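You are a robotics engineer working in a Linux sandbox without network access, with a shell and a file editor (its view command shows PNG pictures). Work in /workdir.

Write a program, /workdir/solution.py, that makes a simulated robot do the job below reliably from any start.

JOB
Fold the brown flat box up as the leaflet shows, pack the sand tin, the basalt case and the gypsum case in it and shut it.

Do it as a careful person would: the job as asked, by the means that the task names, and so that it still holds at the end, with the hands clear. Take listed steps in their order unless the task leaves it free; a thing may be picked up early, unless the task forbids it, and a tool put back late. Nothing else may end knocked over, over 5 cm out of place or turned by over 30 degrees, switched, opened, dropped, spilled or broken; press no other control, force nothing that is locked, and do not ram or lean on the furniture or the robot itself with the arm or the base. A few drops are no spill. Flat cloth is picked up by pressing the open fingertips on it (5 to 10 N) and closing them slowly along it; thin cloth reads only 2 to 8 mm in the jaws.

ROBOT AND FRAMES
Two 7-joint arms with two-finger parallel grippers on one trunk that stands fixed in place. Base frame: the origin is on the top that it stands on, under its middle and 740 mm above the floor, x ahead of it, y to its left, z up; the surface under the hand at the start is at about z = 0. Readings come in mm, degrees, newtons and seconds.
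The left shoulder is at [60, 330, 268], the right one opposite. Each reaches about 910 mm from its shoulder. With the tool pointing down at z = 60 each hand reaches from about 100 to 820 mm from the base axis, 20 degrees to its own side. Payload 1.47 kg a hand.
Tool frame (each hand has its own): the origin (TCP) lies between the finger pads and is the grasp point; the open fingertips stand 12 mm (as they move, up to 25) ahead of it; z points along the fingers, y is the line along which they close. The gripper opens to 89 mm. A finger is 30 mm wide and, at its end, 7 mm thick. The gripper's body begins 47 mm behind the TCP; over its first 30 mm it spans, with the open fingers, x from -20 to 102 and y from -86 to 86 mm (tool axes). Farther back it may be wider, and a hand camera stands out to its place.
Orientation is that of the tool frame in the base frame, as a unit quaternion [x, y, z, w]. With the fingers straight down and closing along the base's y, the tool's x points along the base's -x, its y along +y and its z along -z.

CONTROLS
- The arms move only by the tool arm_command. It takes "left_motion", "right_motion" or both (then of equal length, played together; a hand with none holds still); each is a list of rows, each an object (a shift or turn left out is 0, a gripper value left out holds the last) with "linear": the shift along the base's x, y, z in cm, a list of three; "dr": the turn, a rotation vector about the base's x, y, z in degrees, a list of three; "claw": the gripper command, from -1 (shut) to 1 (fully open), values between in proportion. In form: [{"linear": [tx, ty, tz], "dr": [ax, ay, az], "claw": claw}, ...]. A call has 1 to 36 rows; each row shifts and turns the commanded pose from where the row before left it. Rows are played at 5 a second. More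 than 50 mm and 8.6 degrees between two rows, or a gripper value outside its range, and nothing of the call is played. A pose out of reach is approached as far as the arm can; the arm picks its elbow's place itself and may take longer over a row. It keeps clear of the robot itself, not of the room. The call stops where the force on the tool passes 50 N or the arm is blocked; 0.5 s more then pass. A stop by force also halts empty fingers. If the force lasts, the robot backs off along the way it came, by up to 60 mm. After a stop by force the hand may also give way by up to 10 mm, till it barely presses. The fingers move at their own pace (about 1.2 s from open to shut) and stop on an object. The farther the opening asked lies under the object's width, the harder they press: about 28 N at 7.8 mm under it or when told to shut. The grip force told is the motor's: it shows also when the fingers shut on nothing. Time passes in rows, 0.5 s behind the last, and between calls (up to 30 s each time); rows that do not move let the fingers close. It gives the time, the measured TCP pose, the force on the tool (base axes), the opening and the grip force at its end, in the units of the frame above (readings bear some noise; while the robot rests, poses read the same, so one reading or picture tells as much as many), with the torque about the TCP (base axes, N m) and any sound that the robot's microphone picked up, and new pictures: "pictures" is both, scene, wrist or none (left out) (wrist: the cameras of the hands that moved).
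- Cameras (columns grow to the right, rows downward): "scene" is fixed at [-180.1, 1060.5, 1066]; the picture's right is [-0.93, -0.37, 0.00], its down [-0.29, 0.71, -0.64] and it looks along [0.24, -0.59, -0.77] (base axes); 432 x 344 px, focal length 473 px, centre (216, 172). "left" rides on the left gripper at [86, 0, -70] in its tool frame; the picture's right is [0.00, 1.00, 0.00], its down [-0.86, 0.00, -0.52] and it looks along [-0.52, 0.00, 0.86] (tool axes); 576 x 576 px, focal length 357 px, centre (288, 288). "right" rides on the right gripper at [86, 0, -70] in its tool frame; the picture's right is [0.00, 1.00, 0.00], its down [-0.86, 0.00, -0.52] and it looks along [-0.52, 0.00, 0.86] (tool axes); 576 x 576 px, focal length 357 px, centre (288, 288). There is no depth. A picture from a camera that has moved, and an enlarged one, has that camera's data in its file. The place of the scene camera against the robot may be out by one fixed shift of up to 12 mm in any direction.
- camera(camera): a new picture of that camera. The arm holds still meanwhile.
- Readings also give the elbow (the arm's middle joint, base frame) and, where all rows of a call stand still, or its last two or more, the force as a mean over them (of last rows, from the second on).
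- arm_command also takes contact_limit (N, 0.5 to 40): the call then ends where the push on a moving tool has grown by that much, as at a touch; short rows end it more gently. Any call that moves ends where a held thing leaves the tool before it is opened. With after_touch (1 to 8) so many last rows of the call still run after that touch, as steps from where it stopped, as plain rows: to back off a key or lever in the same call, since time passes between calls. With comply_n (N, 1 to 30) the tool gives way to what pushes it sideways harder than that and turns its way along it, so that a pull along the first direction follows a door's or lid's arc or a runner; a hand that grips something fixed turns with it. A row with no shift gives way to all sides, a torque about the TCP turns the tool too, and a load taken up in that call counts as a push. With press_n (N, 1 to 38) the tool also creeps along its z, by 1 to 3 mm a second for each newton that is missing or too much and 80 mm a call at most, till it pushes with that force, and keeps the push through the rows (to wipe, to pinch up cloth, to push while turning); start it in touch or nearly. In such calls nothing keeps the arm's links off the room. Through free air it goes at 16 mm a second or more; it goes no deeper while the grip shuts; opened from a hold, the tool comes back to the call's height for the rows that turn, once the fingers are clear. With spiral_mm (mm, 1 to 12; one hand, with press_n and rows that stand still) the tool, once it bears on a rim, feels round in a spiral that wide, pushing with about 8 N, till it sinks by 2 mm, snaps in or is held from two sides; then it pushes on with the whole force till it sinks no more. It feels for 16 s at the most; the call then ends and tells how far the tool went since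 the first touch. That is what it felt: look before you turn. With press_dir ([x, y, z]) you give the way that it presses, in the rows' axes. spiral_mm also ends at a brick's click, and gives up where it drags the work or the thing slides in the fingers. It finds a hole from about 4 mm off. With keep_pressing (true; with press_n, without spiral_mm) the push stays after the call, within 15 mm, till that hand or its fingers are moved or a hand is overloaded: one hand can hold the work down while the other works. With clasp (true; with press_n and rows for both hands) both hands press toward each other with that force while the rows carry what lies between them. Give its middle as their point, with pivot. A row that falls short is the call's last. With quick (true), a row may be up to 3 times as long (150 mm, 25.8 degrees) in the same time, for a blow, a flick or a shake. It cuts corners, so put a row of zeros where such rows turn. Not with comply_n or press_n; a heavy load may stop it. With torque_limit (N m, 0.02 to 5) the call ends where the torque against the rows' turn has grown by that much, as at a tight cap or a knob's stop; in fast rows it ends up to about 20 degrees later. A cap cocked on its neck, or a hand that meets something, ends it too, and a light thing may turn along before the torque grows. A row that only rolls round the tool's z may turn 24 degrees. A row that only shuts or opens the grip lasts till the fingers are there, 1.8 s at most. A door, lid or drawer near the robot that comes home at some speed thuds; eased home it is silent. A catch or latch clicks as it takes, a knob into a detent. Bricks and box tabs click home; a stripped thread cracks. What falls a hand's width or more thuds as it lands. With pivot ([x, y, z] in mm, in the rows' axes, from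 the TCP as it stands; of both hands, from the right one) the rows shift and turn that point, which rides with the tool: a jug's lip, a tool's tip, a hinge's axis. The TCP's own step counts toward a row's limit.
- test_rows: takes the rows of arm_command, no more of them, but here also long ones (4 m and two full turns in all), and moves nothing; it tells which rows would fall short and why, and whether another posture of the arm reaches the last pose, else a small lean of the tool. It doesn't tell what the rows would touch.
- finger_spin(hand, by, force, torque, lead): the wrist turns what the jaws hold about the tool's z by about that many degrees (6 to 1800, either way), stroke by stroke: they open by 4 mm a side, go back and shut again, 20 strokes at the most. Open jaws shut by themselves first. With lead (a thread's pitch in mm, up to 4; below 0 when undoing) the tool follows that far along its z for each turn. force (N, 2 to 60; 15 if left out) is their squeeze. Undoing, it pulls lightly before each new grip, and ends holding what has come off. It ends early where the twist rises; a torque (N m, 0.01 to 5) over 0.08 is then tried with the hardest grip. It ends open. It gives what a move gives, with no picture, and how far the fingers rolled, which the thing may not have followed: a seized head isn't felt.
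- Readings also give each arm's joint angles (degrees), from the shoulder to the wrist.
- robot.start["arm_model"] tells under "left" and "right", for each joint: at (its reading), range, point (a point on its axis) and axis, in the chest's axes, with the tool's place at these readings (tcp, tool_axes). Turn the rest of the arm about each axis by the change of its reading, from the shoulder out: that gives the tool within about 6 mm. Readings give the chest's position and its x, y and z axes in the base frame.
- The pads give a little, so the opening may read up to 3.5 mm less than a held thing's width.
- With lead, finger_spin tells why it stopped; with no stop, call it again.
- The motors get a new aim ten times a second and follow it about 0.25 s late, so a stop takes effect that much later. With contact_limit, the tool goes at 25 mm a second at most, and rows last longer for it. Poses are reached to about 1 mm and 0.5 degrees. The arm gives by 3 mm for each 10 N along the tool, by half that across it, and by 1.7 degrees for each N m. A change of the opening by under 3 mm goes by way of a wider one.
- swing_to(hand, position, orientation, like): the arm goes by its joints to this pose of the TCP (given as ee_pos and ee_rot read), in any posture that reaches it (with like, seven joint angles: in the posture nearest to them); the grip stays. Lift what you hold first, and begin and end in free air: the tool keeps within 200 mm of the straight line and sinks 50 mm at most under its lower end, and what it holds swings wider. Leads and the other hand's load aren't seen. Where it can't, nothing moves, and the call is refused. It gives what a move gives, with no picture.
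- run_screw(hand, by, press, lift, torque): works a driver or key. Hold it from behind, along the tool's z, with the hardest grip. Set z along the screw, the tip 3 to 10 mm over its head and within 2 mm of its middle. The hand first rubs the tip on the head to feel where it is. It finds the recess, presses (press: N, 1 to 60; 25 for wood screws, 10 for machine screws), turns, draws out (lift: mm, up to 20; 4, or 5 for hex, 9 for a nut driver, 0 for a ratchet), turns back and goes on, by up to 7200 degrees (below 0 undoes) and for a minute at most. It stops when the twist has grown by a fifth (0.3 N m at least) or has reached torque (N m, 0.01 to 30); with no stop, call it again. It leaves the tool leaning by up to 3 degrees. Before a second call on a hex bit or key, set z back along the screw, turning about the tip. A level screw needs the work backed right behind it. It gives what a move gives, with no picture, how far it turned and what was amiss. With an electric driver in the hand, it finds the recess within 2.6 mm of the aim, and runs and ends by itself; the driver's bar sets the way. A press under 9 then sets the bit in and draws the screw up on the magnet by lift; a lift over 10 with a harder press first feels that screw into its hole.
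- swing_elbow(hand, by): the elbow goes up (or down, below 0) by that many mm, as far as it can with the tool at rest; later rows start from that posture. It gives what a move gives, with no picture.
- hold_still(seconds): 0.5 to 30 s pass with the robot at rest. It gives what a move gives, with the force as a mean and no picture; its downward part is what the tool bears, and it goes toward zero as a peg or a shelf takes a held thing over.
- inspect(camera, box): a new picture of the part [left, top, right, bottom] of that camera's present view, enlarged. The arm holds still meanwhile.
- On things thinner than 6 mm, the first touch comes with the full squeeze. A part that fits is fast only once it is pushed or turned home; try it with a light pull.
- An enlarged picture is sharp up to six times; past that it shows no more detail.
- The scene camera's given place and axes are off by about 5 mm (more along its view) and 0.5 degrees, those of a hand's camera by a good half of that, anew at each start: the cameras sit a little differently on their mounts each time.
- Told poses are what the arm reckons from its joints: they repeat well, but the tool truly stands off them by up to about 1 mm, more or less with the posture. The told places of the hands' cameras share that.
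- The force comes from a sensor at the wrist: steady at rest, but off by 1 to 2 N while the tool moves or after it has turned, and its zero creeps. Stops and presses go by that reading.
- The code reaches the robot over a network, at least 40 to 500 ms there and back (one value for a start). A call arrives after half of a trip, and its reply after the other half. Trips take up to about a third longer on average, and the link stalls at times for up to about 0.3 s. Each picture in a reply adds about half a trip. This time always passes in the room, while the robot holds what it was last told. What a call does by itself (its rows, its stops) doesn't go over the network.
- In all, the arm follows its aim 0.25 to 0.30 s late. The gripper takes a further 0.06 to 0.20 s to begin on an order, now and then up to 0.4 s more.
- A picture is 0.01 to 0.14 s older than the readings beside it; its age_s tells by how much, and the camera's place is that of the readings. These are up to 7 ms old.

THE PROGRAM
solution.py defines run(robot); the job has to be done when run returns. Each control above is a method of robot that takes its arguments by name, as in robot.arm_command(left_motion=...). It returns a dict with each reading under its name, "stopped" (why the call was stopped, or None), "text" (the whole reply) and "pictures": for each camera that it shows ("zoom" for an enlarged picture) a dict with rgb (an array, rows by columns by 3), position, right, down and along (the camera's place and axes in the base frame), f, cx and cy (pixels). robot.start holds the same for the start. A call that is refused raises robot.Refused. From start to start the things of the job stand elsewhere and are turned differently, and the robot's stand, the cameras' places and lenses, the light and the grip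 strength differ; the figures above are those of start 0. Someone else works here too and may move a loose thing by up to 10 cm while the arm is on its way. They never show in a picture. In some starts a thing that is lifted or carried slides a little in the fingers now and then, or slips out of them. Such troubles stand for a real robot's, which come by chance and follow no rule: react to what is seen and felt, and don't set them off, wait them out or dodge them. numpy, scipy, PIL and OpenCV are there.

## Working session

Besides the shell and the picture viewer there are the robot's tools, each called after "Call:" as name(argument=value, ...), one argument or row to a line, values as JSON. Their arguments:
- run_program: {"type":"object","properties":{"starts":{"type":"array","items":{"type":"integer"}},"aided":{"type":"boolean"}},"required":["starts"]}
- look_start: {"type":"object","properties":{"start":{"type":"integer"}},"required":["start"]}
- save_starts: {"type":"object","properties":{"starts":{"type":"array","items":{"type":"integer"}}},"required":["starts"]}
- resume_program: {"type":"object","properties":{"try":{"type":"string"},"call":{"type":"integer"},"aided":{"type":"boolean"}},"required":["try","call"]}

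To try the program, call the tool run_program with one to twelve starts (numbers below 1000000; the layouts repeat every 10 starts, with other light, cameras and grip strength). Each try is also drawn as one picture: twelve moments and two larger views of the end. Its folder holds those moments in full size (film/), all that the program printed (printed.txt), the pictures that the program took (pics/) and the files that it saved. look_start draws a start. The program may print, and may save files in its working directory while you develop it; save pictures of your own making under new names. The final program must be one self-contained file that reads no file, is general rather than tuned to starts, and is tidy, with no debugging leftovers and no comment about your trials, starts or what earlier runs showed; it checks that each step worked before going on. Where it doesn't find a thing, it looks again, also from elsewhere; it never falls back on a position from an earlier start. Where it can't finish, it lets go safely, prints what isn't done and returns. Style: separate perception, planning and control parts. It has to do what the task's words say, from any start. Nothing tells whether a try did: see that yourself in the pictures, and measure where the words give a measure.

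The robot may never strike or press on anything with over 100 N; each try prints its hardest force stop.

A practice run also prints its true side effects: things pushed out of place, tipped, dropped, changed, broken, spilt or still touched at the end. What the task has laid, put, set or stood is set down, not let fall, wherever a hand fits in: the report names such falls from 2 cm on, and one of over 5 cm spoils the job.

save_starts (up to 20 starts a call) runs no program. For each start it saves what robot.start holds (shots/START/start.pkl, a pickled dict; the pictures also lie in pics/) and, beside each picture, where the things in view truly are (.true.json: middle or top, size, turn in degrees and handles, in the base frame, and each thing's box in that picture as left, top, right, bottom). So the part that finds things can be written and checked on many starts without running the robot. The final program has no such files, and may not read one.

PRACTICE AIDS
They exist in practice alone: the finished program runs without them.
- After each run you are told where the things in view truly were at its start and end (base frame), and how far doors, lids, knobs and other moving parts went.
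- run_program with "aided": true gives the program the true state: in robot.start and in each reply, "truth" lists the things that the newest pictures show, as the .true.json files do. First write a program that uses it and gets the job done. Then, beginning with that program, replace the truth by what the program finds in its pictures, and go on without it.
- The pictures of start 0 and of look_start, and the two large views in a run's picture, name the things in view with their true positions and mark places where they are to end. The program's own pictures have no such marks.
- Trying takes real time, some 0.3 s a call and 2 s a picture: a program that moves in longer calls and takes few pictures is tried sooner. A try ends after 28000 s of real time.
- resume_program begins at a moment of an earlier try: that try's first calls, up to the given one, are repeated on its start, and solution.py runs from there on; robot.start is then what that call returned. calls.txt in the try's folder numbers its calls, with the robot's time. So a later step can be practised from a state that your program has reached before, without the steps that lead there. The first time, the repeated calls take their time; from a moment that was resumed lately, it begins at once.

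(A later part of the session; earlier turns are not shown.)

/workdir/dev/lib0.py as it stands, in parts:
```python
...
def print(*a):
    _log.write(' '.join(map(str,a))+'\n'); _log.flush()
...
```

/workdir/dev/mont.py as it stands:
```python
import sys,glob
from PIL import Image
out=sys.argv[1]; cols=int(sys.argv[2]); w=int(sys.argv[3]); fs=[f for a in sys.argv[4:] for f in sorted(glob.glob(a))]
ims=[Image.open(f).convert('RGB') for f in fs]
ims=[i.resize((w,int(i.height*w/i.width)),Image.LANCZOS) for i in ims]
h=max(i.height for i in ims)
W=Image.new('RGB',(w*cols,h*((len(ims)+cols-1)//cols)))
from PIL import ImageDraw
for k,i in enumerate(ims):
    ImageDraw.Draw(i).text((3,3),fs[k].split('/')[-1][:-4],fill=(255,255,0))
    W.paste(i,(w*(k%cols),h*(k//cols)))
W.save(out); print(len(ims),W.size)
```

```bash
cd /workdir && cat dev/ops1.py && cat dev/e11.py && cat dev/e13_clasp.py
```

```text
Z=np.array([0,0,1.])
import pickle
MODEL={'left': {'at': [37.43, -18.78, -15.97, 132.85, -5.63, 65.36, -155.4], 'range': [[-175.0, 175.0], [-116.0, 118.0], [-175.0, 175.0], [-3.0, 181.0], [-175.0, 175.0], [-95.0, 178.0], [-175.0, 175.0]], 'point': [[60.0, 330.0, 0.0], [60.0, 330.0, 0.0], [-14.9, 387.3, 277.4], [31.8, 369.7, 293.7], [347.3, 233.6, 221.0], [347.3, 233.6, 221.0], [416.4, 202.0, 124.0]], 'axis': [[0.0, 0.0, -1.0], [0.6078, 0.7941, 0.0], [0.2556, -0.1956, -0.9468], [0.3775, 0.9218, -0.0886], [-0.8264, 0.3785, 0.4169], [0.4166, 0.9091, 0.0005], [-0.0003, -0.0005, 1.0]], 'slides': [False, False, False, False, False, False, False], 'tcp': [416.4, 202.1, -25.8], 'tool_axes': [[-1.0, 0.0003, -0.0003], [0.0003, 1.0, 0.0005], [0.0003, 0.0005, -1.0]]}, 'right': {'at': [51.5, -18.83, -14.23, 122.33, -4.56, 76.04, -140.81], 'range': [[-175.0, 175.0], [-116.0, 118.0], [-175.0,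 175.0], [-3.0, 181.0], [-175.0, 175.0], [-95.0, 178.0], [-175.0, 175.0]], 'point': [[60.0, -330.0, 0.0], [60.0, -330.0, 0.0], [1.1, -404.0, 277.4], [41.2, -374.3, 293.8], [317.5, -157.7, 285.9], [317.5, -157.7, 285.9], [376.2, -109.6, 188.9]], 'axis': [[0.0, 0.0, 1.0], [-0.7827, 0.6224, 0.0], [-0.2009, -0.2526, 0.9465], [-0.6138, 0.7855, 0.0793], [0.7525, 0.6125, -0.2418], [-0.6308, 0.7759, 0.0022], [-0.0019, 0.0013, -1.0]], 'slides': [False, False, False, False, False, False, False], 'tcp': [376.0, -109.4, 39.1], 'tool_axes': [[-1.0, 0.0014, 0.0019], [0.0014, 1.0, 0.0013], [-0.0019, 0.0013, -1.0]]}}
def fk(h,q):
    m=MODEL[h]; R=np.eye(3); t=np.zeros(3); P=[];A=[]
    for qi,a0,p,a in zip(q,m['at'],m['point'],m['axis']):
        p=np.array(p);a=np.array(a); P.append(R@p+t); A.append(R@a)
        r=Rot.from_rotvec(a*np.radians(qi-a0)).as_matrix()
        t=t+R@(p-r@p); R=R@r
    return np.array(P),np.array(A),R@np.array(m['tcp'])+t,R@np.array(m['tool_axes'][2])
def comp(g,h):
    P,A,tcp,z=fk(h,g.last[h+'_joint angles']); J=np.cross(A,tcp+24*z-P)
    return J.T@np.diag([.2,.9,1.5,1.2,5,2.7,3])@J/1e6+0.074*np.eye(3)+0.173*np.outer(z,z)
def loaded(g,h,pose,F):
    """F: force that the hand applies"""
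    return (pose[0]+comp(g,h)@np.array(F,float),)+tuple(pose[1:])
def setup(robot):
    g=Rig(robot); r=look(g); g.scene=r['pictures']['scene']
    return g,truth_frame(r)
def elbow(g,h):
    e=np.array(g.last[h+'_elbow'])[:2]-SH[h]; t=g.pose(h)[0][:2]-SH[h]; t/=np.linalg.norm(t)
    if abs(e[0]*t[1]-e[1]*t[0])>50:
        g.last=g.robot.swing_elbow(hand=h,by=300); g.sync(h); print('elbow',np.round(g.last[h+'_joint angles']))
def hold(g,h,pose,n=30,z=110):
    travel(g,z,**{h:(pose[0]+[0,0,3],pose[1],pose[2])})
    g.go(**{h:[(pose[0]-Z,pose[1]),]},step=1.5,quiet=True)
    g.go(**{h:loaded(g,h,pose,-n*Z)},step=2,tag='hold',quiet=n<20)
def unhold(g,h,dz=30):
    p,R=g.pose(h); g.go(**{h:[(p+Z,None),(p+Z*dz,None)]},step=15,quiet=True)
def drag2(g,B,B2,pts,n=15):
    P=lambda F,h,z=3:F.tip([pts[h][0],pts[h][1],z],down(pts[h][2]),0)
    travel(g,110,**{h:P(B,h,6) for h in pts})
    g.go(**{h:P(B,h,2) for h in pts},step=1.5,quiet=True)
    path={}
    for h in pts:
        d=P(B2,h)[0]-P(B,h)[0]; d/=np.linalg.norm(d)+1e-9
        path[h]=[loaded(g,h,P(B,h),-n*Z*k/3) for k in (1,2,3)]+[loaded(g,h,P(Frame(B.c+(B2.c-B.c)*s,B.yaw+(B2.yaw-B.yaw)*s),h),n*(0.38*d-Z)) for s in np.linspace(0,1,6)]
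    g.go(**path,step=10,pad=1,tag='drag')
    for h in pts: unhold(g,h)
    return truth_frame(look(g))
def peg(B,pt,push,hd,lam=0):
    """closed jaws with the leading bottom edge at pt"""
    d=np.array([push[0],push[1],0.]); R=lean(down(hd),-d,lam)
    x,y=R.apply([1,0,0]),R.apply([0,1,0])
    lead=15*x*np.sign(x@d) if abs(x@d)>abs(y@d) else 6.5*y*np.sign(y@d)
    return B.tip(np.array(pt)-lead,R,0)
class Panel:
    def __init__(s,g,h,B,hinge,out,W,hd,M=250):
        s.g,s.h,s.B,s.W,s.hd,s.M=g,h,B,W,hd,M
        s.o=np.array([out[0],out[1],0.]); s.H=np.array([hinge[0],hinge[1],0.]); s.ow=B.R.apply(s.o); s.dr=s.dz=0
    def at(s,r,z,lam=4,F=(0,0)): return loaded(s.g,s.h,peg(s.B,s.H+s.o*(r+s.dr)+Z*(z+s.dz),-s.o,s.hd,lam),s.ow*F[0]+Z*F[1])
    def arc(s,r,a,off=1.5,lam=4,sl=0,fr=0,ft=0,c0=(0,1.5),back=0):
        a=np.radians(a); l=np.radians(lam); c,n=np.cos(a),np.sin(a)
        return s.at(c0[0]+r*c+off*n-sl*np.sin(l)-back*np.cos(l),c0[1]+r*n-off*c-sl*np.cos(l)+back*np.sin(l),lam,(-fr*c-ft*n,-fr*n+ft*c))
    def go(s,path,tag=None,**kw): return s.g.go(**{s.h:path},tag=tag,quiet=not tag,**kw)
    def shot(s,t): return zoom(s.g,s.B.p(s.H+Z*30),85,t)
    def lift(s,push=20,first=50):
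        g,h,W=s.g,s.h,s.W; z0=30*np.sin(np.radians(1))
        travel(g,110,**{h:s.at(W+6,12,1)}); s.go(s.at(W+6,2.5,1),step=4)
        s.go(s.at(W+6,-1.2,1),step=1.2)
        s.dz=g.pose(h)[0][2]-s.at(0,z0,1)[0][2]
        oh='left' if h=='right' else 'right'; held=g.cmd[oh]
        s.go([s.at(W+5,z0+.1,1),s.arc(W,0,1,1),s.arc(W,0,1,1,fr=push*.6)],step=2.5,**{oh:[held,held,loaded(g,oh,held,s.ow*push/2)]})
        s.dr=s.ow@(g.pose(h)[0]-s.at(W,0,1)[0]); print('dz',round(s.dz,2),'dr',round(s.dr,2))
        s.go([s.arc(W,0,1,1,fr=push*.8)]+[s.arc(W,a,1,1,fr=push,ft=s.M/W*min(1,a/14)) for a in np.array([0,.06,.14,.24,.36,.48,.61,.74,.87,1])*first],'lift')
        s.go([s.arc(W,first*.8,1,1,fr=push/4),s.arc(W,first*.6,1,1),s.arc(W+4,first*0.4,1,1),s.at(W+4,4)],step=5,**{oh:held})
    def up(s,a0):
        W=s.W; s0=W*np.sin(np.radians(a0))-4
        s.go([s.arc(W,a,sl=np.interp(a,[a0,65,90],[s0,7,11]),ft=s.M/W*(a>a0)) for a in (a0,35,50,65,78,90)],step=5)
    def over(s,final,dwell,extra=3):
        rad=s.W-11
        s.go([s.arc(rad,a,ft=s.M/rad+extra*np.clip((a-130)/15,0,1)) for a in np.linspace(100,final,6)],'over',step=5)
        s.g.last=s.g.robot.hold_still(seconds=dwell); s.shot('over')
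        s.go([s.arc(rad+4,a) for a in np.linspace(final,95,4)]+[s.at(12,s.W),s.at(12,s.W+25)],step=8); fix(s.g,s.h)
        return truth_frame(look(s.g))
def drag(g,h,B,to,pt,hd,n=9,step=5):
    for k in range(3):
        P=B.tip([pt[0],pt[1],3],down(hd),0); d=np.array([to[0],to[1],0])-B.c
        if np.linalg.norm(d)<8: break
        hold(g,h,P,n,z=70)
        g.go(**{h:loaded(g,h,(P[0]+d*1.25,P[1]),n*(.38*d/np.linalg.norm(d)-Z))},step=step,quiet=True)
        unhold(g,h); B=truth_frame(g.robot.camera(camera='scene')); print('dragged',B.c,round(B.yaw,1))
    return B
def fold_ear(g,h,B,su,sv,hd,final,r=33,z=20):
    H=np.array([su*91.5,-92.5 if sv<0 else 94,z])
    def at(a,dz=0,r=r):
        a=np.radians(a); e=np.array([-su*np.sin(a),sv*np.cos(a),0]); n=np.array([su*np.cos(a),sv*np.sin(a),0])
        return B.tip(H+e*r+n*17+Z*dz,down(hd),0)
    travel(g,100,**{h:at(-42,35)}); g.go(**{h:at(-42)},step=5,quiet=True)
    g.go(**{h:[at(a) for a in np.linspace(-15,final,14)]},step=10,pad=1,tag='ear'); zoom(g,B.p(H),70,'ear')
    g.go(**{h:[at(a) for a in np.linspace(final,75,6)]+[at(75,45)]},step=20,quiet=True)
    return truth_frame(look(g))
def nominal(h,p,R):
    a=azim(h,p); hd=split(R)[1]; r=np.linalg.norm(np.array(p)[:2]-SH[h]); s=1 if h=='right' else -1
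    j2=np.interp(r,[180,360,500,700],[-35,-20,10,60]); j4=np.interp(r,[180,360,500,700],[175,140,110,55])
    return [s*a,j2,0,j4,0,180-j2-j4,s*wrap(a-hd)]
def swing(g,h,p,R):
    g.last=g.robot.swing_to(hand=h,position=list(map(float,p)),orientation=R.as_quat().tolist(),like=list(map(float,nominal(h,p,R)))); g.sync(h); print('swing',g.last['t'],np.round(g.last[h+'_joint angles']),notes(g.last))
def nudge(g,h,B,su,v,hd,to=96):
    P=Panel(g,h,B,(su*91.5,v),(su,0),48,hd)
    travel(g,100,**{h:P.at(22,55,0)}); P.go([P.at(22,38,0),P.arc(37,to,lam=0,ft=1)],'nudge',step=4); P.go([P.at(12,38,0),P.at(12,70,0)],step=10); look(g)
def carry(g,h,B,B2,pt,hd,gap=30):
    P=lambda F,z,c:(F.p(pt[0],pt[1],z+25),F.R*down(hd),c)
    travel(g,100,**{h:P(B,60,claw(gap))}); g.go(**{h:P(B,22,claw(gap))},step=6,quiet=True)
    g.go(**{h:P(B,22,-1)},pad=2,tag='grip')
    g.go(**{h:[P(Frame(B.c+(B2.c-B.c)*s,B.yaw+(B2.yaw-B.yaw)*s),23,-1) for s in np.linspace(0,1,5)]},step=12,turn=3,pad=1,tag='carry')
    g.go(**{h:P(B2,22,claw(gap))},pad=2,quiet=True); g.go(**{h:P(B2,65,claw(gap))},quiet=True)
    return truth_frame(look(g))
def run(robot):
    g,B=setup(robot)
    shot=lambda t:zoom(g,B.p(0,0,50),130,t)
    P=Panel(g,'left',B,(0,96.5),(0,1),233,90)
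    A=lambda a,r=115,f=2.5:P.arc(r,a,lam=0,c0=(0,50),ft=f)
    Q=Panel(g,'right',B,(50,0),(0,-1),0,-90)
    travel(g,150,right=Q.at(130,140,12))
    travel(g,190,left=((140,-60,190),None)); swing(g,'left',(210,-120,240),down(90))
    travel(g,0,left=A(150)); P.go([A(160)],step=5)
    travel(g,0,right=Q.at(120,70,12)); Q.go([Q.at(102,60,12)],step=5); shot('guide')
    P.go([A(165)],step=5); Q.go([Q.at(85,60,12)],'push',step=3); shot('push')
    P.go([A(170,f=3)],'in',step=3); shot('in')
    Q.go([Q.at(130,70,12),(B.p(100,-250,150),down(-45))],step=20)
    for aa in ((174,),(177,),(180,),(181,)):
        P.go([A(a,f=4) for a in aa],'roll',step=3); shot(aa[-1])
    robot.hold_still(seconds=15)
    P.go([A(175),A(160),A(140)],'off',step=5); shot('off')
    for k in range(3): robot.hold_still(seconds=30); shot('later')
def run(robot):
    g,B=setup(robot)
    shot=lambda t:zoom(g,B.p(0,30,80),150,t)
    def C(su,bw,l,u=89,n=0,dv=0,dz=0,d=140,hh=18):
        a,t=np.radians(bw),np.radians(bw+l)
        p=[su*u,96.5+48.5*np.cos(a)+d*np.cos(t)-hh*np.sin(t)+dv,1.5+48.5*np.sin(a)+d*np.sin(t)+hh*np.cos(t)+dz]
        return loaded(g,'right' if su>0 else 'left',peg(B,p,(-su,0),0 if su>0 else 180,4),B.R.apply([-su*n,0,0]))
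    def both(L,tag='',**k): g.go(left=[C(-1,*a) for a in L],right=[C(1,*a) for a in L],tag=tag,quiet=not tag,**k)
    swing(g,'left',(150,30,330),down(-30)); swing(g,'left',(80,55,330),down(180))
    swing(g,'right',(350,55,330),down(0))
    travel(g,0,left=C(-1,41,16,120,0,0,70),right=C(1,41,16,120,0,0,70))
    both([(41,16,120)],step=15); both([(41,16,89,3),(41,16,89,8)],'clasp',step=3); shot('clasp')
    both([(bw,l,89,8) for bw,l in ((53,17),(65,19),(77,22),(90,25))],step=6); shot(115)
    both([(90,l,89,8,-5) for l in (32,40)],'go',step=5); shot(130)
    both([(90,l,89,8,-5) for l in (47,55)],'go',step=4); shot(145)
    both([(90,l,89,8,-5) for l in (64,73)],'go',step=4); shot(163)
    robot.hold_still(seconds=10)
    both([(90,73,100,0,-5)],step=3); shot('off')
    both([(90,73,110,0,-5,90)],step=20); shot('off')
```

```bash
cd /workdir && cat dev/e9.py && cat dev/e8.py && cat dev/last.sh && cat util.py
```

```text
def run(robot):
    g,B=setup(robot)
    g.go(left=[(g.pose('left')[0]+Z*130,None),((260,200,170),None)],quiet=True); g.sync('left')
    hold(g,'right',B.tip([0,-93,51],down(0),0),28,z=0); look(g)
    unhold(g,'right'); look(g)
    B=carry(g,'right',B,Frame((215,-140),0),(60,-93),0); rise(g,'right',80)
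    swing(g,'left',(200,200,160),down(-60)); swing(g,'left',(80,110,160),down(180)); swing(g,'right',(270,100,160),down(0))
    hold(g,'right',B.tip([55,245,3],down(0),0),32)
    P=Panel(g,'left',B,(-87.5,250),(-1,0),38.8,180)
    P.lift(20,50); P.shot('rest'); P.up(22); B=P.over(118,0.5,0); P.shot('done')
    unhold(g,'right',60); travel(g,110,right=(B.p(150,250,110),down(0)))
    hold(g,'left',B.tip([-50,250,3],down(180),0),32)
    P=Panel(g,'right',B,(87.5,250),(1,0),38.8,0)
    P.lift(20,50); P.shot('rest'); P.up(22); B=P.over(118,0.5,0); P.shot('done')
    unhold(g,'left',140); travel(g,110,right=(B.p(100,100,110),down(0)))
    swing(g,'left',(200,200,160),down(-60)); swing(g,'left',(255,250,160),down(90))
    hold(g,'right',B.tip([30,175,3],down(-60),0),32)
    P=Panel(g,'left',B,(40,328.5),(0,1),39,90)
    P.lift(20,50); P.shot('rest'); P.up(22); B=P.over(150,20,0); P.shot('done')
    unhold(g,'right',150)
    travel(g,170,left=((330,350,170),down(90)))
    h='right'
    for c,to,hd in (((270,-380),(42,38),0),((-152,-270),(-42,38),0),((-100,-180),(0,-35),0)):
        if c[0]<0: swing(g,h,(40,-100,200),down(100))
        swing(g,h,(c[0],c[1],170),down(azim(h,c)))
        travel(g,130,right=([c[0],c[1],26],down(azim(h,c)),claw(70)))
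        g.go(right=(None,None,claw(42)),pad=3,tag='grip'); rise(g,h,150)
        if c[0]<0: swing(g,h,(40,-100,200),down(100))
        swing(g,h,B.p(*to,170),B.R*down(hd))
        travel(g,130,right=(B.p(*to,45),B.R*down(hd)))
        g.go(right=(B.p(*to,29.5),None),step=5,quiet=True)
        g.go(right=(None,None,claw(62)),pad=2,quiet=True); rise(g,h,140)
    B=truth_frame(look(g))
    shot=lambda t:zoom(g,B.p(0,60,80),170,t)
    travel(g,140,right=(B.p(60,-93,140),B.R*down(0),claw(30)))
    swing(g,'left',(230,190,190),down(0))
    W=lambda z,c:(B.p(60,-93,z+25),B.R*down(0),c)
    g.go(right=W(60,claw(30)),quiet=True); g.go(right=W(14,claw(30)),step=6,quiet=True); g.go(right=W(14,-1),pad=2,tag='grip')
    P=Panel(g,'left',B,(15,96.5),(0,1),233,90)
    def F(a,z,c):
        T=Rot.from_euler('x',a,degrees=True); L=Rot.from_euler('x',-a*.4,degrees=True)
        return (B.p(np.array([15,96.5,1.5])+T.apply(np.array([0,232.5,0])+L.apply([0,0,z+25]))),B.R*T*L*down(0),c)
    P.go([F(0,50,claw(30))]); P.go([F(0,14,claw(30))],step=6); P.go([F(0,14,-1)],'grip',pad=2)
    P.go([F(a,14,-1) for a in np.linspace(0,42,9)],'raise',step=10); shot(42)
    P.go([F(a,14,-1) for a in np.linspace(42,8,6)],'back',step=12); P.go([F(8,14,claw(30))],pad=2); P.go([F(8,55,claw(30))],step=10); shot('rest')
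    travel(g,0,left=P.at(245,120,3)); P.go([P.at(242,15,3)],step=15); P.go([P.at(240,5,3)],step=4)
    P.go([P.arc(230,a,lam=l,sl=s,ft=1.2) for a,l,s in ((5,3,15),(12,8,22),(18,12,26),(25,15,28),(35,15,30),(45,15,32))],'up',step=6); shot(45)
    P.go([P.arc(230,a,lam=l,sl=s,ft=1.2) for a,l,s in ((55,15,35),(65,12,38),(78,6,40),(90,0,40))],'up',step=8); shot(90)
    A=lambda a,r=150,**k:P.arc(r,a,lam=0,c0=(0,50),ft=1.3,**k)
    P.go([A(100),A(110),A(120),A(125)],'roll',step=8); robot.hold_still(seconds=15); shot(125)
    P.go([A(a) for a in (110,90,75,60)]+[P.at(90,260,0)],step=12); shot('rest')
    g.go(right=W(14,claw(24)),pad=2,quiet=True); g.go(right=[W(60,claw(24)),(B.p(120,-100,300),None)],step=25,quiet=True); shot('free')
def run(robot):
    g,B=setup(robot)
    g.go(left=(g.pose('left')[0]+Z*35,None),quiet=True); g.sync('left')
    hold(g,'left',B.tip([-25,62,3],down(90),0),32,z=0)
    nudge(g,'right',B,1,-70,0); nudge(g,'right',B,-1,-75,0)
    P=Panel(g,'right',B,(10,-146),(0,-1),50,-90)
    P.lift(18,50); P.shot('rest')
    P=Panel(g,'right',B,(10,-96.4),(0,-1),97,-90)
    P.up(9)
    c0=(-3.5,51)
    P.go([P.arc(r,a,off=4,ft=5,c0=c0,lam=0,back=b) for r,a,b in ((38,115,0),(38,135,0),(38,145,0),(42,155,2),(42,165,10))],'roll',step=2.5); P.shot(165)
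    P.go([P.arc(r,a,off=4,ft=5,c0=c0,lam=0,back=b) for r,a,b in ((42,175,20),(33,185,30),(33,200,30))],'roll',step=2.5); P.shot(200)
    for aa in ((215,230),(240,250),(260,),(267,),(274,),(282,)):
        P.go([P.arc(33,a,off=4,ft=9,c0=c0,lam=0,back=30) for a in aa],'roll',step=2.5); P.shot(aa[-1])
    P.go([P.at(-60,18,0),P.at(-60,80,0)],step=10); P.shot('end')
#!/bin/bash
# usage: last.sh [cols] [width] [glob]
cd /workdir; D=$(ls -d runs/* | tail -1); echo $D
cut -c1-${W:-330} $D/log.txt | tail -${N:-80}
python3 dev/mont.py pics/m.png ${1:-4} ${2:-440} "$D/pics/${3:-*zoom.png}"
import json,pickle,glob,numpy as np,cv2
from PIL import Image
def load_pic(png):
    d=json.load(open(png[:-4]+'.json')); d['rgb']=np.array(Image.open(png).convert('RGB')); return d
def project(pic,P):
    P=np.asarray(P,float)-np.array(pic['position'])
    z=P@np.array(pic['along'])
    z=np.where(z<1,np.nan,z)
    return np.stack([pic['cx']+pic['f']*(P@np.array(pic['right']))/z,pic['cy']+pic['f']*(P@np.array(pic['down']))/z],-1)
def ortho(pic,xr,yr,step,z=0):
    xs=np.arange(xr[1],xr[0],-step); ys=np.arange(yr[1],yr[0],-step)
    X,Y=np.meshgrid(xs,ys,indexing='ij')
    uv=np.nan_to_num(project(pic,np.stack([X,Y,np.full_like(X,z)],-1)),nan=-10).astype(np.float32)-0.5
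    return cv2.remap(np.asarray(pic['rgb']),uv[...,0],uv[...,1],cv2.INTER_LINEAR)
```

```bash
cd /workdir && sed -i 's/left=((140,-60,190),None)/left=((140,-60,190),down(180))/' dev/e11.py && cat dev/lib0.py dev/ops1.py dev/e11.py > solution.py && tail -30 runs/047_start51/log.txt | cut -c1-250; sed -n '/^def run/,$p' runs/035_start51/solution.py;  sed -n '/^def run/,$p' runs/036_start51/solution.py
```

```text
LOOK  BW=41.2 IW=94.7 L=15.7 LBE=88.8 LF=86.8 LLW=62.7 RBE=89.9 RFE=89.6 RLW=65.5 RS=89.0 WT=84.4 box=([212,-141,2.0],0,0)
swing 886.9 [ 71. -32.   2. 130.   1.  83.  42.] []
swing 890.5 [ 85. -40.   1. 134.   0.  86. -94.] []
swing 893.1 [ 50.   1.   3. 100.  -0.  80.  53.] []
[901] clasp l p=[107.9,53.0,183.5] e=[-1.0,-0.3,-0.3] F=[-4.4,0.6,0.2] g=0.0
[901] clasp r p=[313.9,54.5,184.5] e=[1.1,0.5,2.1] F=[5.9,1.9,-1.0] g=0.0
ZOOM clasp BW=39.9 LLW=93.0 LS=89.0 RLW=96.9 box=([211,-141,2.0],0,0)
ZOOM 115 BW=82.0 L=31.2 LLW=95.0 box=([210,-144,2.0],0,0)
[911] go l p=[108.9,-153.7,169.1] e=[-2.1,-0.6,-0.0] F=[-4.9,-0.1,0.7] g=0.0
[911] go r p=[314.3,-152.2,169.0] e=[0.2,1.3,1.7] F=[4.0,1.9,0.1] g=0.0
ZOOM 130 L=37.9 RLW=94.3 box=([211,-143,2.0],0,0)
[914] go l p=[109.2,-175.1,138.7] e=[-2.3,-0.8,-0.3] F=[-5.1,1.3,0.9] g=0.0
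[914] go r p=[314.4,-173.6,138.6] e=[0.4,1.4,1.6] F=[5.2,0.4,-1.2] g=0.0
ZOOM 145 FW=89.4 L=50.3 LLW=93.7 box=([212,-141,2.0],0,0)
[918] go l p=[109.7,-189.2,96.5] e=[-2.0,-0.8,-0.7] F=[-3.9,1.1,1.2] g=0.0
[918] go r p=[313.8,-187.6,96.7] e=[-0.0,1.8,1.7] F=[4.2,1.9,-1.5] g=0.0
ZOOM 163 L=66.7 box=([211,-139,2.0],0,0)
ZOOM off LLW=87.0 RLW=87.0 box=([212,-139,2.0],0,0)
   NOTE ['left hand out of reach, approached as far as the arm can: row 5 (row 5: the arm would meet the other arm; short by 9.0 mm and 0.0 degrees)']
ZOOM off LBE=90.0 box=([212,-139,2.0],0,0)
def run(robot):
    g,B=setup(robot)
    P=Panel(g,'right',B,(0,-96.4),(0,-1),97,-90)
    P.go([P.at(108,6),P.at(100,2,20)],step=4)
    P.go([P.arc(96,a,lam=l,sl=s,ft=3*(a>10)) for a,l,s in ((10,20,15),(22,20,16),(35,20,16),(50,20,16))],'up',step=4); P.shot(50)
    P.go([P.arc(96,a,lam=l,sl=s,ft=3) for a,l,s in ((65,14,15),(78,7,14),(90,0,13))],'up',step=5); P.shot(90)
    def jaw(v,z,gap,F=(0,0),hd=0): return loaded(g,'right',B.tip([0,v-gap/2,z],down(hd),gap),B.R.apply([0,F[0],F[1]]))
    P.go([jaw(-95,85,0,(3,-1),-90),jaw(-84,79,0,(2,-2),-90),jaw(-77,73,0,(2,-3),-90),jaw(-70,63,0,(0,-3),-90),jaw(-66,54,0,(0,-3),-90)],'roll',step=2.5); P.shot(175)
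    P.go([jaw(-62,54,0,(0,-3),0)],'turn',turn=5); P.shot('turn')
    P.go([jaw(-62,54,k,(0,-3)) for k in np.linspace(0,46,12)],'open',step=2.5); P.shot('open')
    P.go([jaw(-62,40,46,(-1,-4)),jaw(-64,25,42,(-3,-4)),jaw(-66,20,38,(-3,-3)),jaw(-68,16,34,(-2,-2)),jaw(-70,12,30,(0,-1))],'down',step=2.5); P.shot('down')
    for k in (24,20,16,10,0):
        P.go([jaw(-98+max(k,10) if k else -93,10,k)],'pinch',step=2.5,pad=1); print(g.last['right_grasp_force']); P.shot(k)
    P.go([jaw(-78,10,30)],pad=3); P.shot('open')
    P.go([jaw(-78,70,30)],step=10); P.shot('end')
def run(robot):
    g,B=setup(robot)
    P=Panel(g,'right',B,(0,-96.4),(0,-1),97,0)
    def jaw(v,z,gap,lam=0,c=None):
        p=B.tip([6,v,z],lean(down(0),(0,-1),lam),gap)
        return (p[0],p[1],p[2] if c is None else c)
    P.go([jaw(-82.5,6,31)],'down',step=2); P.shot('down')
    P.go([jaw(-85,6,26),jaw(-86,6,24,0,-1)],'pinch',step=2,pad=3); P.shot('pinch')
    for lam in (4,8,12,16,8,0):
        P.go([jaw(-88,6.5,20,lam,-1)],'rock',step=2,turn=2); P.shot(lam)
    P.go([jaw(-90,6.5,30)],pad=3); P.shot('open')
    P.go([jaw(-90,70,30)],step=10); P.shot('end')
```

Call:
resume_program(
  try="047_start51",
  call=442,
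  aided=true,
)

```text
start 51: the program ran to its end; ended at 1082 s after 33 calls; force stops 0; side effects: none; picture: runs/049_start51/film.png
truly, at the start (base frame, mm): brown flat box middle [97.0, 167.0, 2.0], turned 4.0 degrees; sand tin middle [22.0, -116.0, 10.0], turned -17.0 degrees; brown flat box inside top [97.0, 169.0, 3.0], turned 4.0 degrees; basalt case middle [232.0, -152.0, 10.0], turned 60.0 degrees; gypsum case middle [121.0, -150.0, 10.0], turned 87.0 degrees; brown flat box right side middle [213.0, 176.0, 2.0], turned to 0.0 degrees (shut 90.0, open 0.0); brown flat box right back ear middle [204.0, 295.0, 2.0], turned to 0.0 degrees (shut 90.0, open 0.0); brown flat box right front ear middle [221.0, 53.0, 2.0], turned to -0.0 degrees (shut 90.0, open 0.0); brown flat box right lid wing middle [185.0, 414.0, 2.0], turned to 0.0 degrees (shut 90.0, open 0.0); brown flat box back wall middle [88.0, 288.0, 2.0], turned to -0.0 degrees (shut 90.0, open 0.0); brown flat box inner wall middle [110.0, -7.0, 2.0], turned to 0.0 degrees (shut 90.0, open 0.0); brown flat box front wall middle [106.0, 47.0, 2.0], turned to -0.0 degrees (shut 90.0, open 0.0); brown flat box wall top middle [108.0, 19.0, 2.0], turned to -0.0 degrees (shut 90.0, open 0.0)
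truly, at the end (base frame, mm): brown flat box middle [212.0, -140.0, 2.0], turned 0.0 degrees; brown flat box lid middle [212.0, -135.0, 47.0], turned to 91.1 degrees (shut 90.0, open 0.0); brown flat box back wall middle [212.0, -44.0, 26.0], turned to 90.5 degrees (shut 90.0, open 0.0); brown flat box right lid wing middle [299.0, -138.0, 28.0], turned to 87.7 degrees (shut 90.0, open 0.0); brown flat box left lid wing middle [124.0, -138.0, 28.0], turned to 87.7 degrees (shut 90.0, open 0.0); brown flat box wall top middle [212.0, -233.0, 50.0], turned to 84.4 degrees (shut 90.0, open 0.0); brown flat box left back ear middle [147.0, -47.0, 26.0], turned to 90.0 degrees (shut 90.0, open 0.0); brown flat box right side middle [303.0, -140.0, 26.0], turned to 89.3 degrees (shut 90.0, open 0.0); brown flat box left side middle [120.0, -140.0, 26.0], turned to 89.3 degrees (shut 90.0, open 0.0); brown flat box lid flap middle [212.0, -226.0, 25.0], turned to 89.4 degrees (shut 90.0, open 0.0); brown flat box inner wall middle [212.0, -230.0, 27.0], turned to 94.7 degrees (shut 90.0, open 0.0); brown flat box front wall middle [212.0, -237.0, 26.0], turned to 89.4 degrees (shut 90.0, open 0.0); brown flat box right front ear middle [274.0, -233.0, 26.0], turned to 89.6 degrees (shut 90.0, open 0.0)
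truly, parts that move: brown flat box right side turns from 90 (shut) to 0 (open) degrees: 0 at the start, 0 to 89.3 on the way, 89.3 at the end; brown flat box right back ear turns from 90 (shut) to 0 (open) degrees: 0 at the start, 0 to 90 on the way, 90 at the end; brown flat box right front ear turns from 90 (shut) to 0 (open) degrees: -0 at the start, -0 to 89.6 on the way, 89.6 at the end; brown flat box right lid wing turns from 90 (shut) to 0 (open) degrees: 0 at the start, 0 to 87.7 on the way, 87.7 at the end; brown flat box back wall turns from 90 (shut) to 0 (open) degrees: -0 at the start, -0 to 90.5 on the way, 90.5 at the end; brown flat box inner wall turns from 90 (shut) to 0 (open) degrees: 0 at the start, 0 to 94.7 on the way, 94.7 at the end; brown flat box front wall turns from 90 (shut) to 0 (open) degrees: -0 at the start, -0 to 89.4 on the way, 89.4 at the end; brown flat box wall top turns from 90 (shut) to 0 (open) degrees: -0 at the start, -0 to 84.4 on the way, 84.4 at the end
```

```bash
cd /workdir && dev/last.sh 4 440
```

```text
runs/049_start51
LOOK  FW=89.4 IW=94.7 L=66.8 LBE=90.0 LF=86.8 LLW=87.0 LS=89.0 RBE=90.0 RLW=87.0 RS=89.0 WT=84.4 box=([212,-139,2.0],0,0)
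   NOTE ['left hand out of reach, approached as far as the arm can: row 1 (row 1: the arm would meet the other arm; short by 11.0 mm and 0.0 degrees)']
[940] fix l p=[140.0,-59.8,189.5] e=[0.0,0.2,-0.5] F=[0.1,0.9,-0.2] g=0.0
swing 946.4 [ 60.   0.  12. 115.  -0.  65. 162.] []
ZOOM guide BW=90.5 L=69.4 RFE=89.6 box=([212,-140,2.0],0,0)
[957] push r p=[261.7,-244.2,80.9] e=[-0.3,-0.5,0.2] F=[0.3,0.0,-1.3] g=0.0
ZOOM push L=74.7 LF=100.7 box=([212,-140,2.0],0,0)
[959] in l p=[211.6,-139.9,95.7] e=[-0.1,-0.1,1.6] F=[-0.7,1.7,2.7] g=0.0
ZOOM in L=79.3 box=([212,-140,2.0],0,0)
[964] roll l p=[212.0,-140.6,86.4] e=[0.4,0.0,0.9] F=[-0.4,0.1,2.1] g=0.0
ZOOM 174 L=84.1 LF=94.4 box=([212,-140,2.0],0,0)
[965] roll l p=[211.8,-141.1,80.9] e=[0.2,-0.0,1.4] F=[-0.8,0.7,1.6] g=0.0
ZOOM 177 L=86.9 LF=92.8 box=([212,-140,2.0],0,0)
[967] roll l p=[211.8,-141.0,75.5] e=[0.2,0.2,2.1] F=[-0.8,1.4,3.9] g=0.0
ZOOM 180 L=89.6 LF=90.7 box=([212,-140,2.0],0,0)
[968] roll l p=[211.9,-141.2,74.3] e=[0.3,-0.1,2.9] F=[-0.9,1.6,4.9] g=0.0
ZOOM 181 box=([212,-140,2.0],0,0)
[988] off l p=[212.2,-114.8,149.7] e=[0.4,0.1,0.9] F=[-0.2,0.4,0.0] g=0.0
ZOOM off L=91.1 LF=89.4 box=([212,-140,2.0],0,0)
ZOOM later box=([212,-140,2.0],0,0)
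ZOOM later box=([212,-140,2.0],0,0)
ZOOM later box=([212,-140,2.0],0,0)
12 (1760, 1050)
```

View /workdir/pics/m.png

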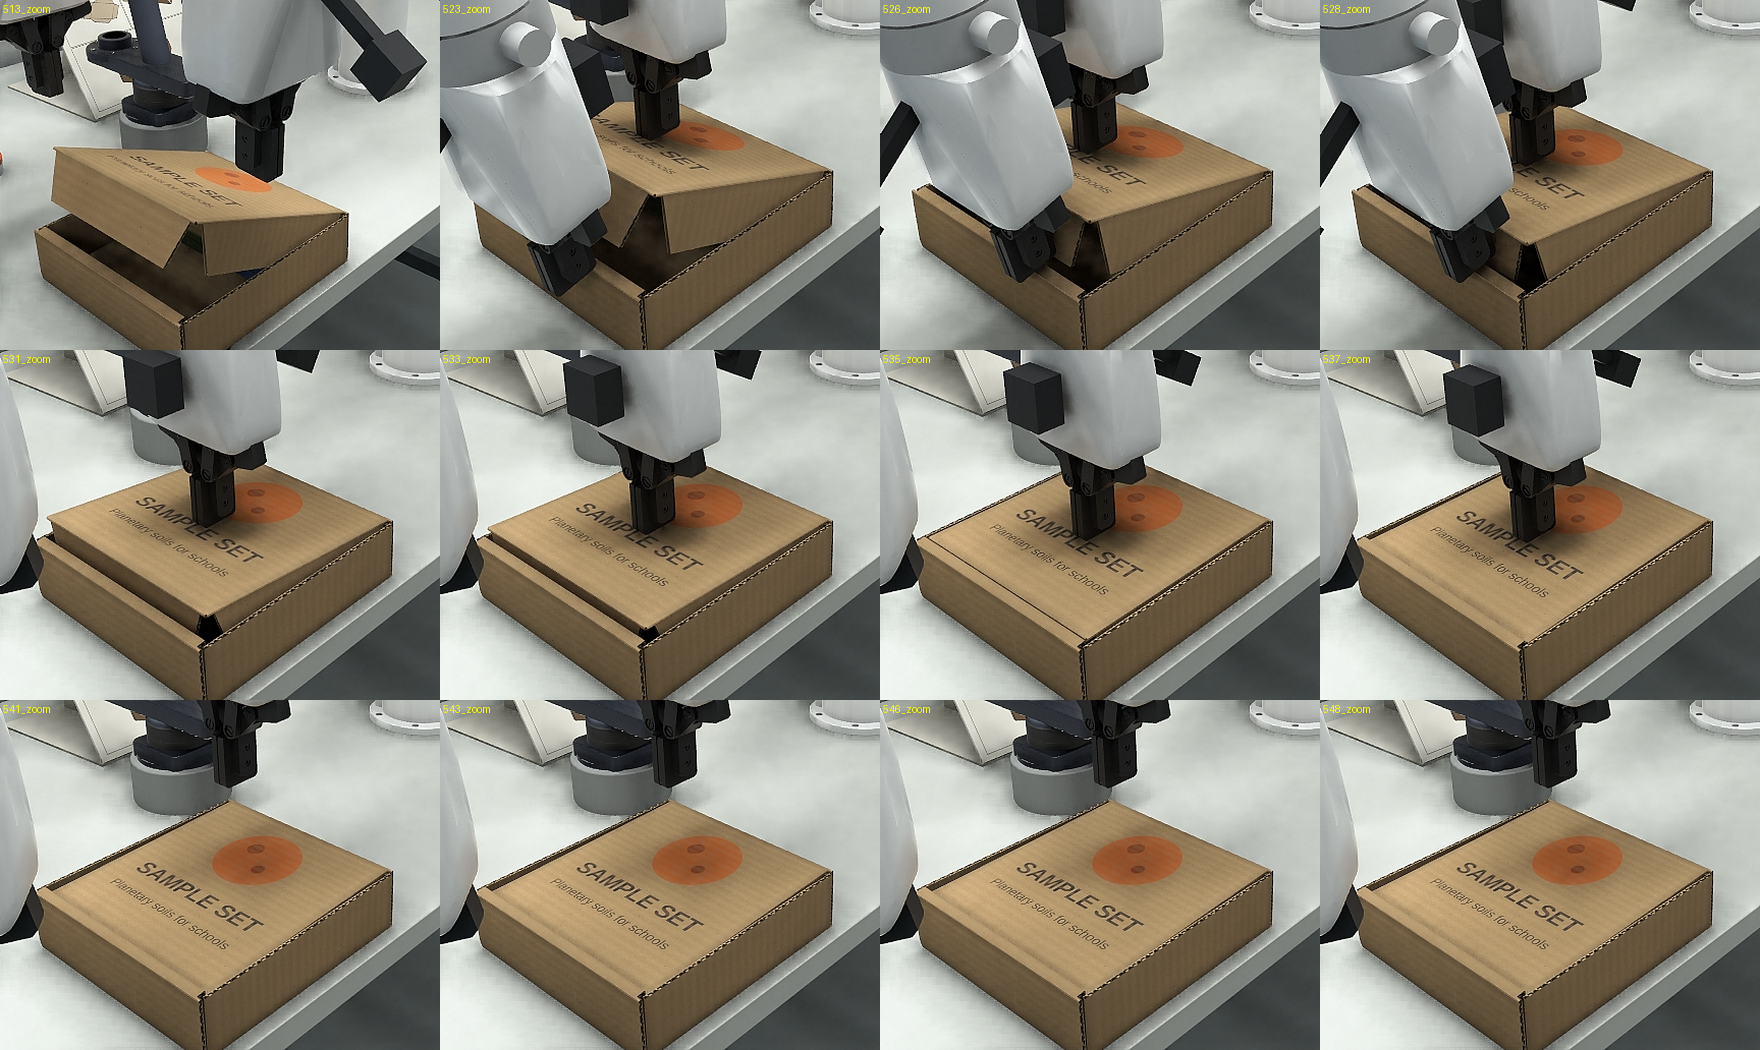

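View /workdir/runs/049_start51/film.png

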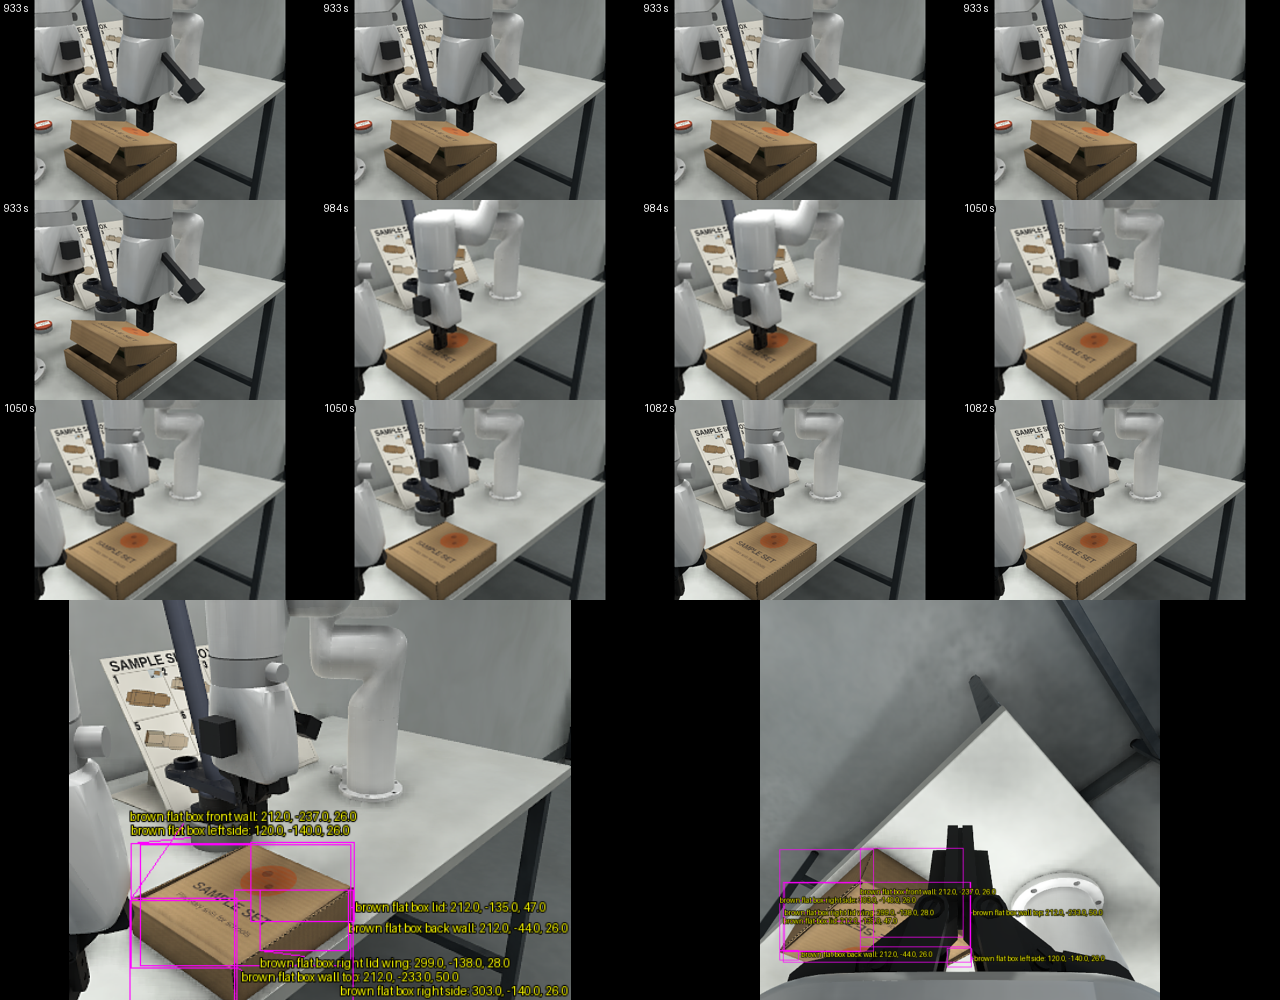

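```bash
cd /workdir && python3 - <<'E'
import json,glob,pickle
for s in range(10):
    f=sorted(glob.glob(f'shots/{s}/pics/*.true.json'))
    T={}
    for x in f:
        d=json.load(open(x))
        for t in (d if isinstance(d,list) else d.get('things',d)): T[t['name']]=t
    print(s,[ (k[15:] or 'box',T[k].get('size')) for k in ('brown flat box','brown flat box lid','brown flat box left side','brown flat box right side') if k in T], [(k,T[k].get('size')) for k in T if not k.startswith('brown')])
st=pickle.load(open('shots/2/start.pkl','rb')); print(st.keys()); print(st['pictures']['left'].keys()); print(st['text'][:1500])
for s in range(10):
    st=pickle.load(open(f'shots/{s}/start.pkl','rb')); print(s,st['left_ee_pos'],st['right_ee_pos'],st['chest position'],st['pictures']['left']['f'],st['pictures']['right']['f'],st['pictures']['left']['rgb'].shape, st['left_joint angles'][6],st['right_joint angles'][6])
E
cat dev/mont.py; ls runs/049_start51 runs/049_start51/pics | head -20
```

```text
0 [('box', [183.0, 193.0, 3.0]), ('lid', None)] [('sand tin', [53.0, 53.0, 20.0]), ('basalt case', [70.0, 48.0, 20.0]), ('gypsum case', [70.0, 48.0, 20.0]), ('box leaflet', [420.0, 193.0, 265.0])]
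1 [('box', [183.0, 193.0, 3.0]), ('lid', None), ('right side', None)] [('sand tin', [53.0, 53.0, 20.0]), ('basalt case', [70.0, 48.0, 20.0]), ('gypsum case', [70.0, 48.0, 20.0])]
2 [('box', [183.0, 193.0, 3.0]), ('left side', None)] [('sand tin', [53.0, 53.0, 20.0]), ('basalt case', [70.0, 48.0, 20.0]), ('gypsum case', [70.0, 48.0, 20.0]), ('box leaflet', [420.0, 193.0, 265.0])]
3 [('box', [183.0, 193.0, 3.0]), ('right side', None)] [('sand tin', [53.0, 53.0, 20.0]), ('basalt case', [70.0, 48.0, 20.0]), ('gypsum case', [70.0, 48.0, 20.0])]
4 [('box', [183.0, 193.0, 3.0]), ('lid', None), ('left side', None)] [('sand tin', [53.0, 53.0, 20.0]), ('basalt case', [70.0, 48.0, 20.0]), ('gypsum case', [70.0, 48.0, 20.0]), ('box leaflet', [420.0, 193.0, 265.0])]
5 [('box', [183.0, 193.0, 3.0])] [('basalt case', [70.0, 48.0, 20.0]), ('gypsum case', [70.0, 48.0, 20.0]), ('box leaflet', [420.0, 193.0, 265.0])]
6 [('box', [183.0, 193.0, 3.0]), ('lid', None), ('left side', None), ('right side', None)] [('sand tin', [53.0, 53.0, 20.0]), ('gypsum case', [70.0, 48.0, 20.0]), ('box leaflet', [420.0, 193.0, 265.0])]
7 [('box', [183.0, 193.0, 3.0]), ('left side', None)] [('sand tin', [53.0, 53.0, 20.0]), ('basalt case', [70.0, 48.0, 20.0]), ('box leaflet', [420.0, 193.0, 265.0])]
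8 [('box', [183.0, 193.0, 3.0]), ('left side', None), ('right side', None)] [('sand tin', [53.0, 53.0, 20.0]), ('basalt case', [70.0, 48.0, 20.0]), ('gypsum case', [70.0, 48.0, 20.0]), ('box leaflet', [420.0, 193.0, 265.0])]
9 [('box', [183.0, 193.0, 3.0]), ('left side', None)] [('sand tin', [53.0, 53.0, 20.0]), ('basalt case', [70.0, 48.0, 20.0]), ('gypsum case', [70.0, 48.0, 20.0]), ('box leaflet', [420.0, 193.0, 265.0])]
dict_keys(['stopped', 'text', 't', 'left_ee_pos', 'left_ee_rot', 'left_force', 'left_moment', 'left_finger_gap', 'left_grasp_force', 'left_joint angles', 'left_elbow', 'right_ee_pos', 'right_ee_rot', 'right_force', 'right_moment', 'right_finger_gap', 'right_grasp_force', 'right_joint angles', 'right_elbow', 'chest position', 'chest axes', 'pictures', 'arm_model'])
dict_keys(['position', 'right', 'down', 'along', 'f', 'cx', 'cy', 'age_s', 'rgb'])
t: 0.0
left_ee_pos: [410.9, 213.2, 313.3]
left_ee_rot: [-0.001, 1.0, 0.0, 0.0]
left_force: [0.0, 0.0, 0.0]
left_moment: [0.0, 0.0, 0.0]
left_finger_gap: 88.8
left_grasp_force: 0.0
left_joint angles: [37.6, -22.2, -15.8, 123.9, -6.0, 77.6, -155.8]
left_elbow: [17.9, 380.0, 558.1]
right_ee_pos: [371.7, -124.8, 338.3]
right_ee_rot: [-0.001, 1.0, 0.0, 0.001]
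right_force: [0.0, 0.0, 0.0]
right_moment: [0.0, 0.0, 0.0]
right_finger_gap: 88.8
right_grasp_force: 0.1
right_joint angles: [61.2, -22.6, -22.4, 119.2, -8.6, 81.8, -138.5]
right_elbow: [45.0, -399.0, 557.0]
chest position: [-0.0, 0.0, 268.0]
chest axes: [[1.0, 0.0004, 0.0], [-0.0004, 1.0, 0.0], [0.0, 0.0, 1.0]]
0 [357.2, 531.7, 341.4] [389.7, 39.4, 323.3] [0.0, 0.1, 268.0] 356.8 356.8 (576, 576, 3) 143.2 -131.4
1 [383.6, 258.7, 289.3] [373.7, -115.9, 337.1] [-0.2, -0.0, 268.0] 356.8 356.8 (576, 576, 3) -158.5 -142.2
2 [410.9, 213.2, 313.3] [371.7, -124.8, 338.3] [-0.0, 0.0, 268.0] 356.8 356.8 (576, 576, 3) -155.8 -138.5
3 [552.1, 343.8, 248.3] [437.1, -153.1, 274.5] [-0.0, -0.0, 267.9] 356.8 356.8 (576, 576, 3) -148.0 -141.2
4 [466.2, 233.1, 264.8] [443.9, -130.4, 240.4] [-0.0, -0.3, 267.9] 356.8 356.8 (576, 576, 3) -149.7 -151.0
5 [422.9, 188.1, 260.9] [502.1, -192.8, 255.5] [-0.0, -0.0, 268.1] 356.8 356.8 (576, 576, 3) -152.0 -138.5
6 [433.9, 160.6, 244.2] [427.1, -178.6, 245.3] [-0.1, -0.0, 268.1] 356.8 356.8 (576, 576, 3) -153.0 -139.4
7 [414.4, 206.2, 321.6] [373.7, -116.7, 326.7] [-0.1, 0.1, 268.0] 356.8 356.8 (576, 576, 3) -155.4 -142.3
8 [349.4, 303.2, 341.7] [461.9, -26.4, 264.8] [0.1, -0.2, 268.1] 356.8 356.8 (576, 576, 3) -140.4 -141.7
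9 [470.3, 463.3, 330.0] [461.3, 31.9, 237.2] [0.0, 0.1, 268.0] 356.8 356.8 (576, 576, 3) 157.6 -136.6
import sys,glob
from PIL import Image
out=sys.argv[1]; cols=int(sys.argv[2]); w=int(sys.argv[3]); fs=[f for a in sys.argv[4:] for f in sorted(glob.glob(a))]
ims=[Image.open(f).convert('RGB') for f in fs]
ims=[i.resize((w,int(i.height*w/i.width)),Image.LANCZOS) for i in ims]
h=max(i.height for i in ims)
W=Image.new('RGB',(w*cols,h*((len(ims)+cols-1)//cols)))
from PIL import ImageDraw
for k,i in enumerate(ims):
    ImageDraw.Draw(i).text((3,3),fs[k].split('/')[-1][:-4],fill=(255,255,0))
    W.paste(i,(w*(k%cols),h*(k//cols)))
W.save(out); print(len(ims),W.size)
runs/049_start51:
calls.txt
film
film.png
log.txt
pics
printed.txt
solution.py

runs/049_start51/pics:
513_zoom.json
513_zoom.png
514_scene.json
514_scene.png
523_zoom.json
523_zoom.png
526_zoom.json
526_zoom.png
528_zoom.json
528_zoom.png
```

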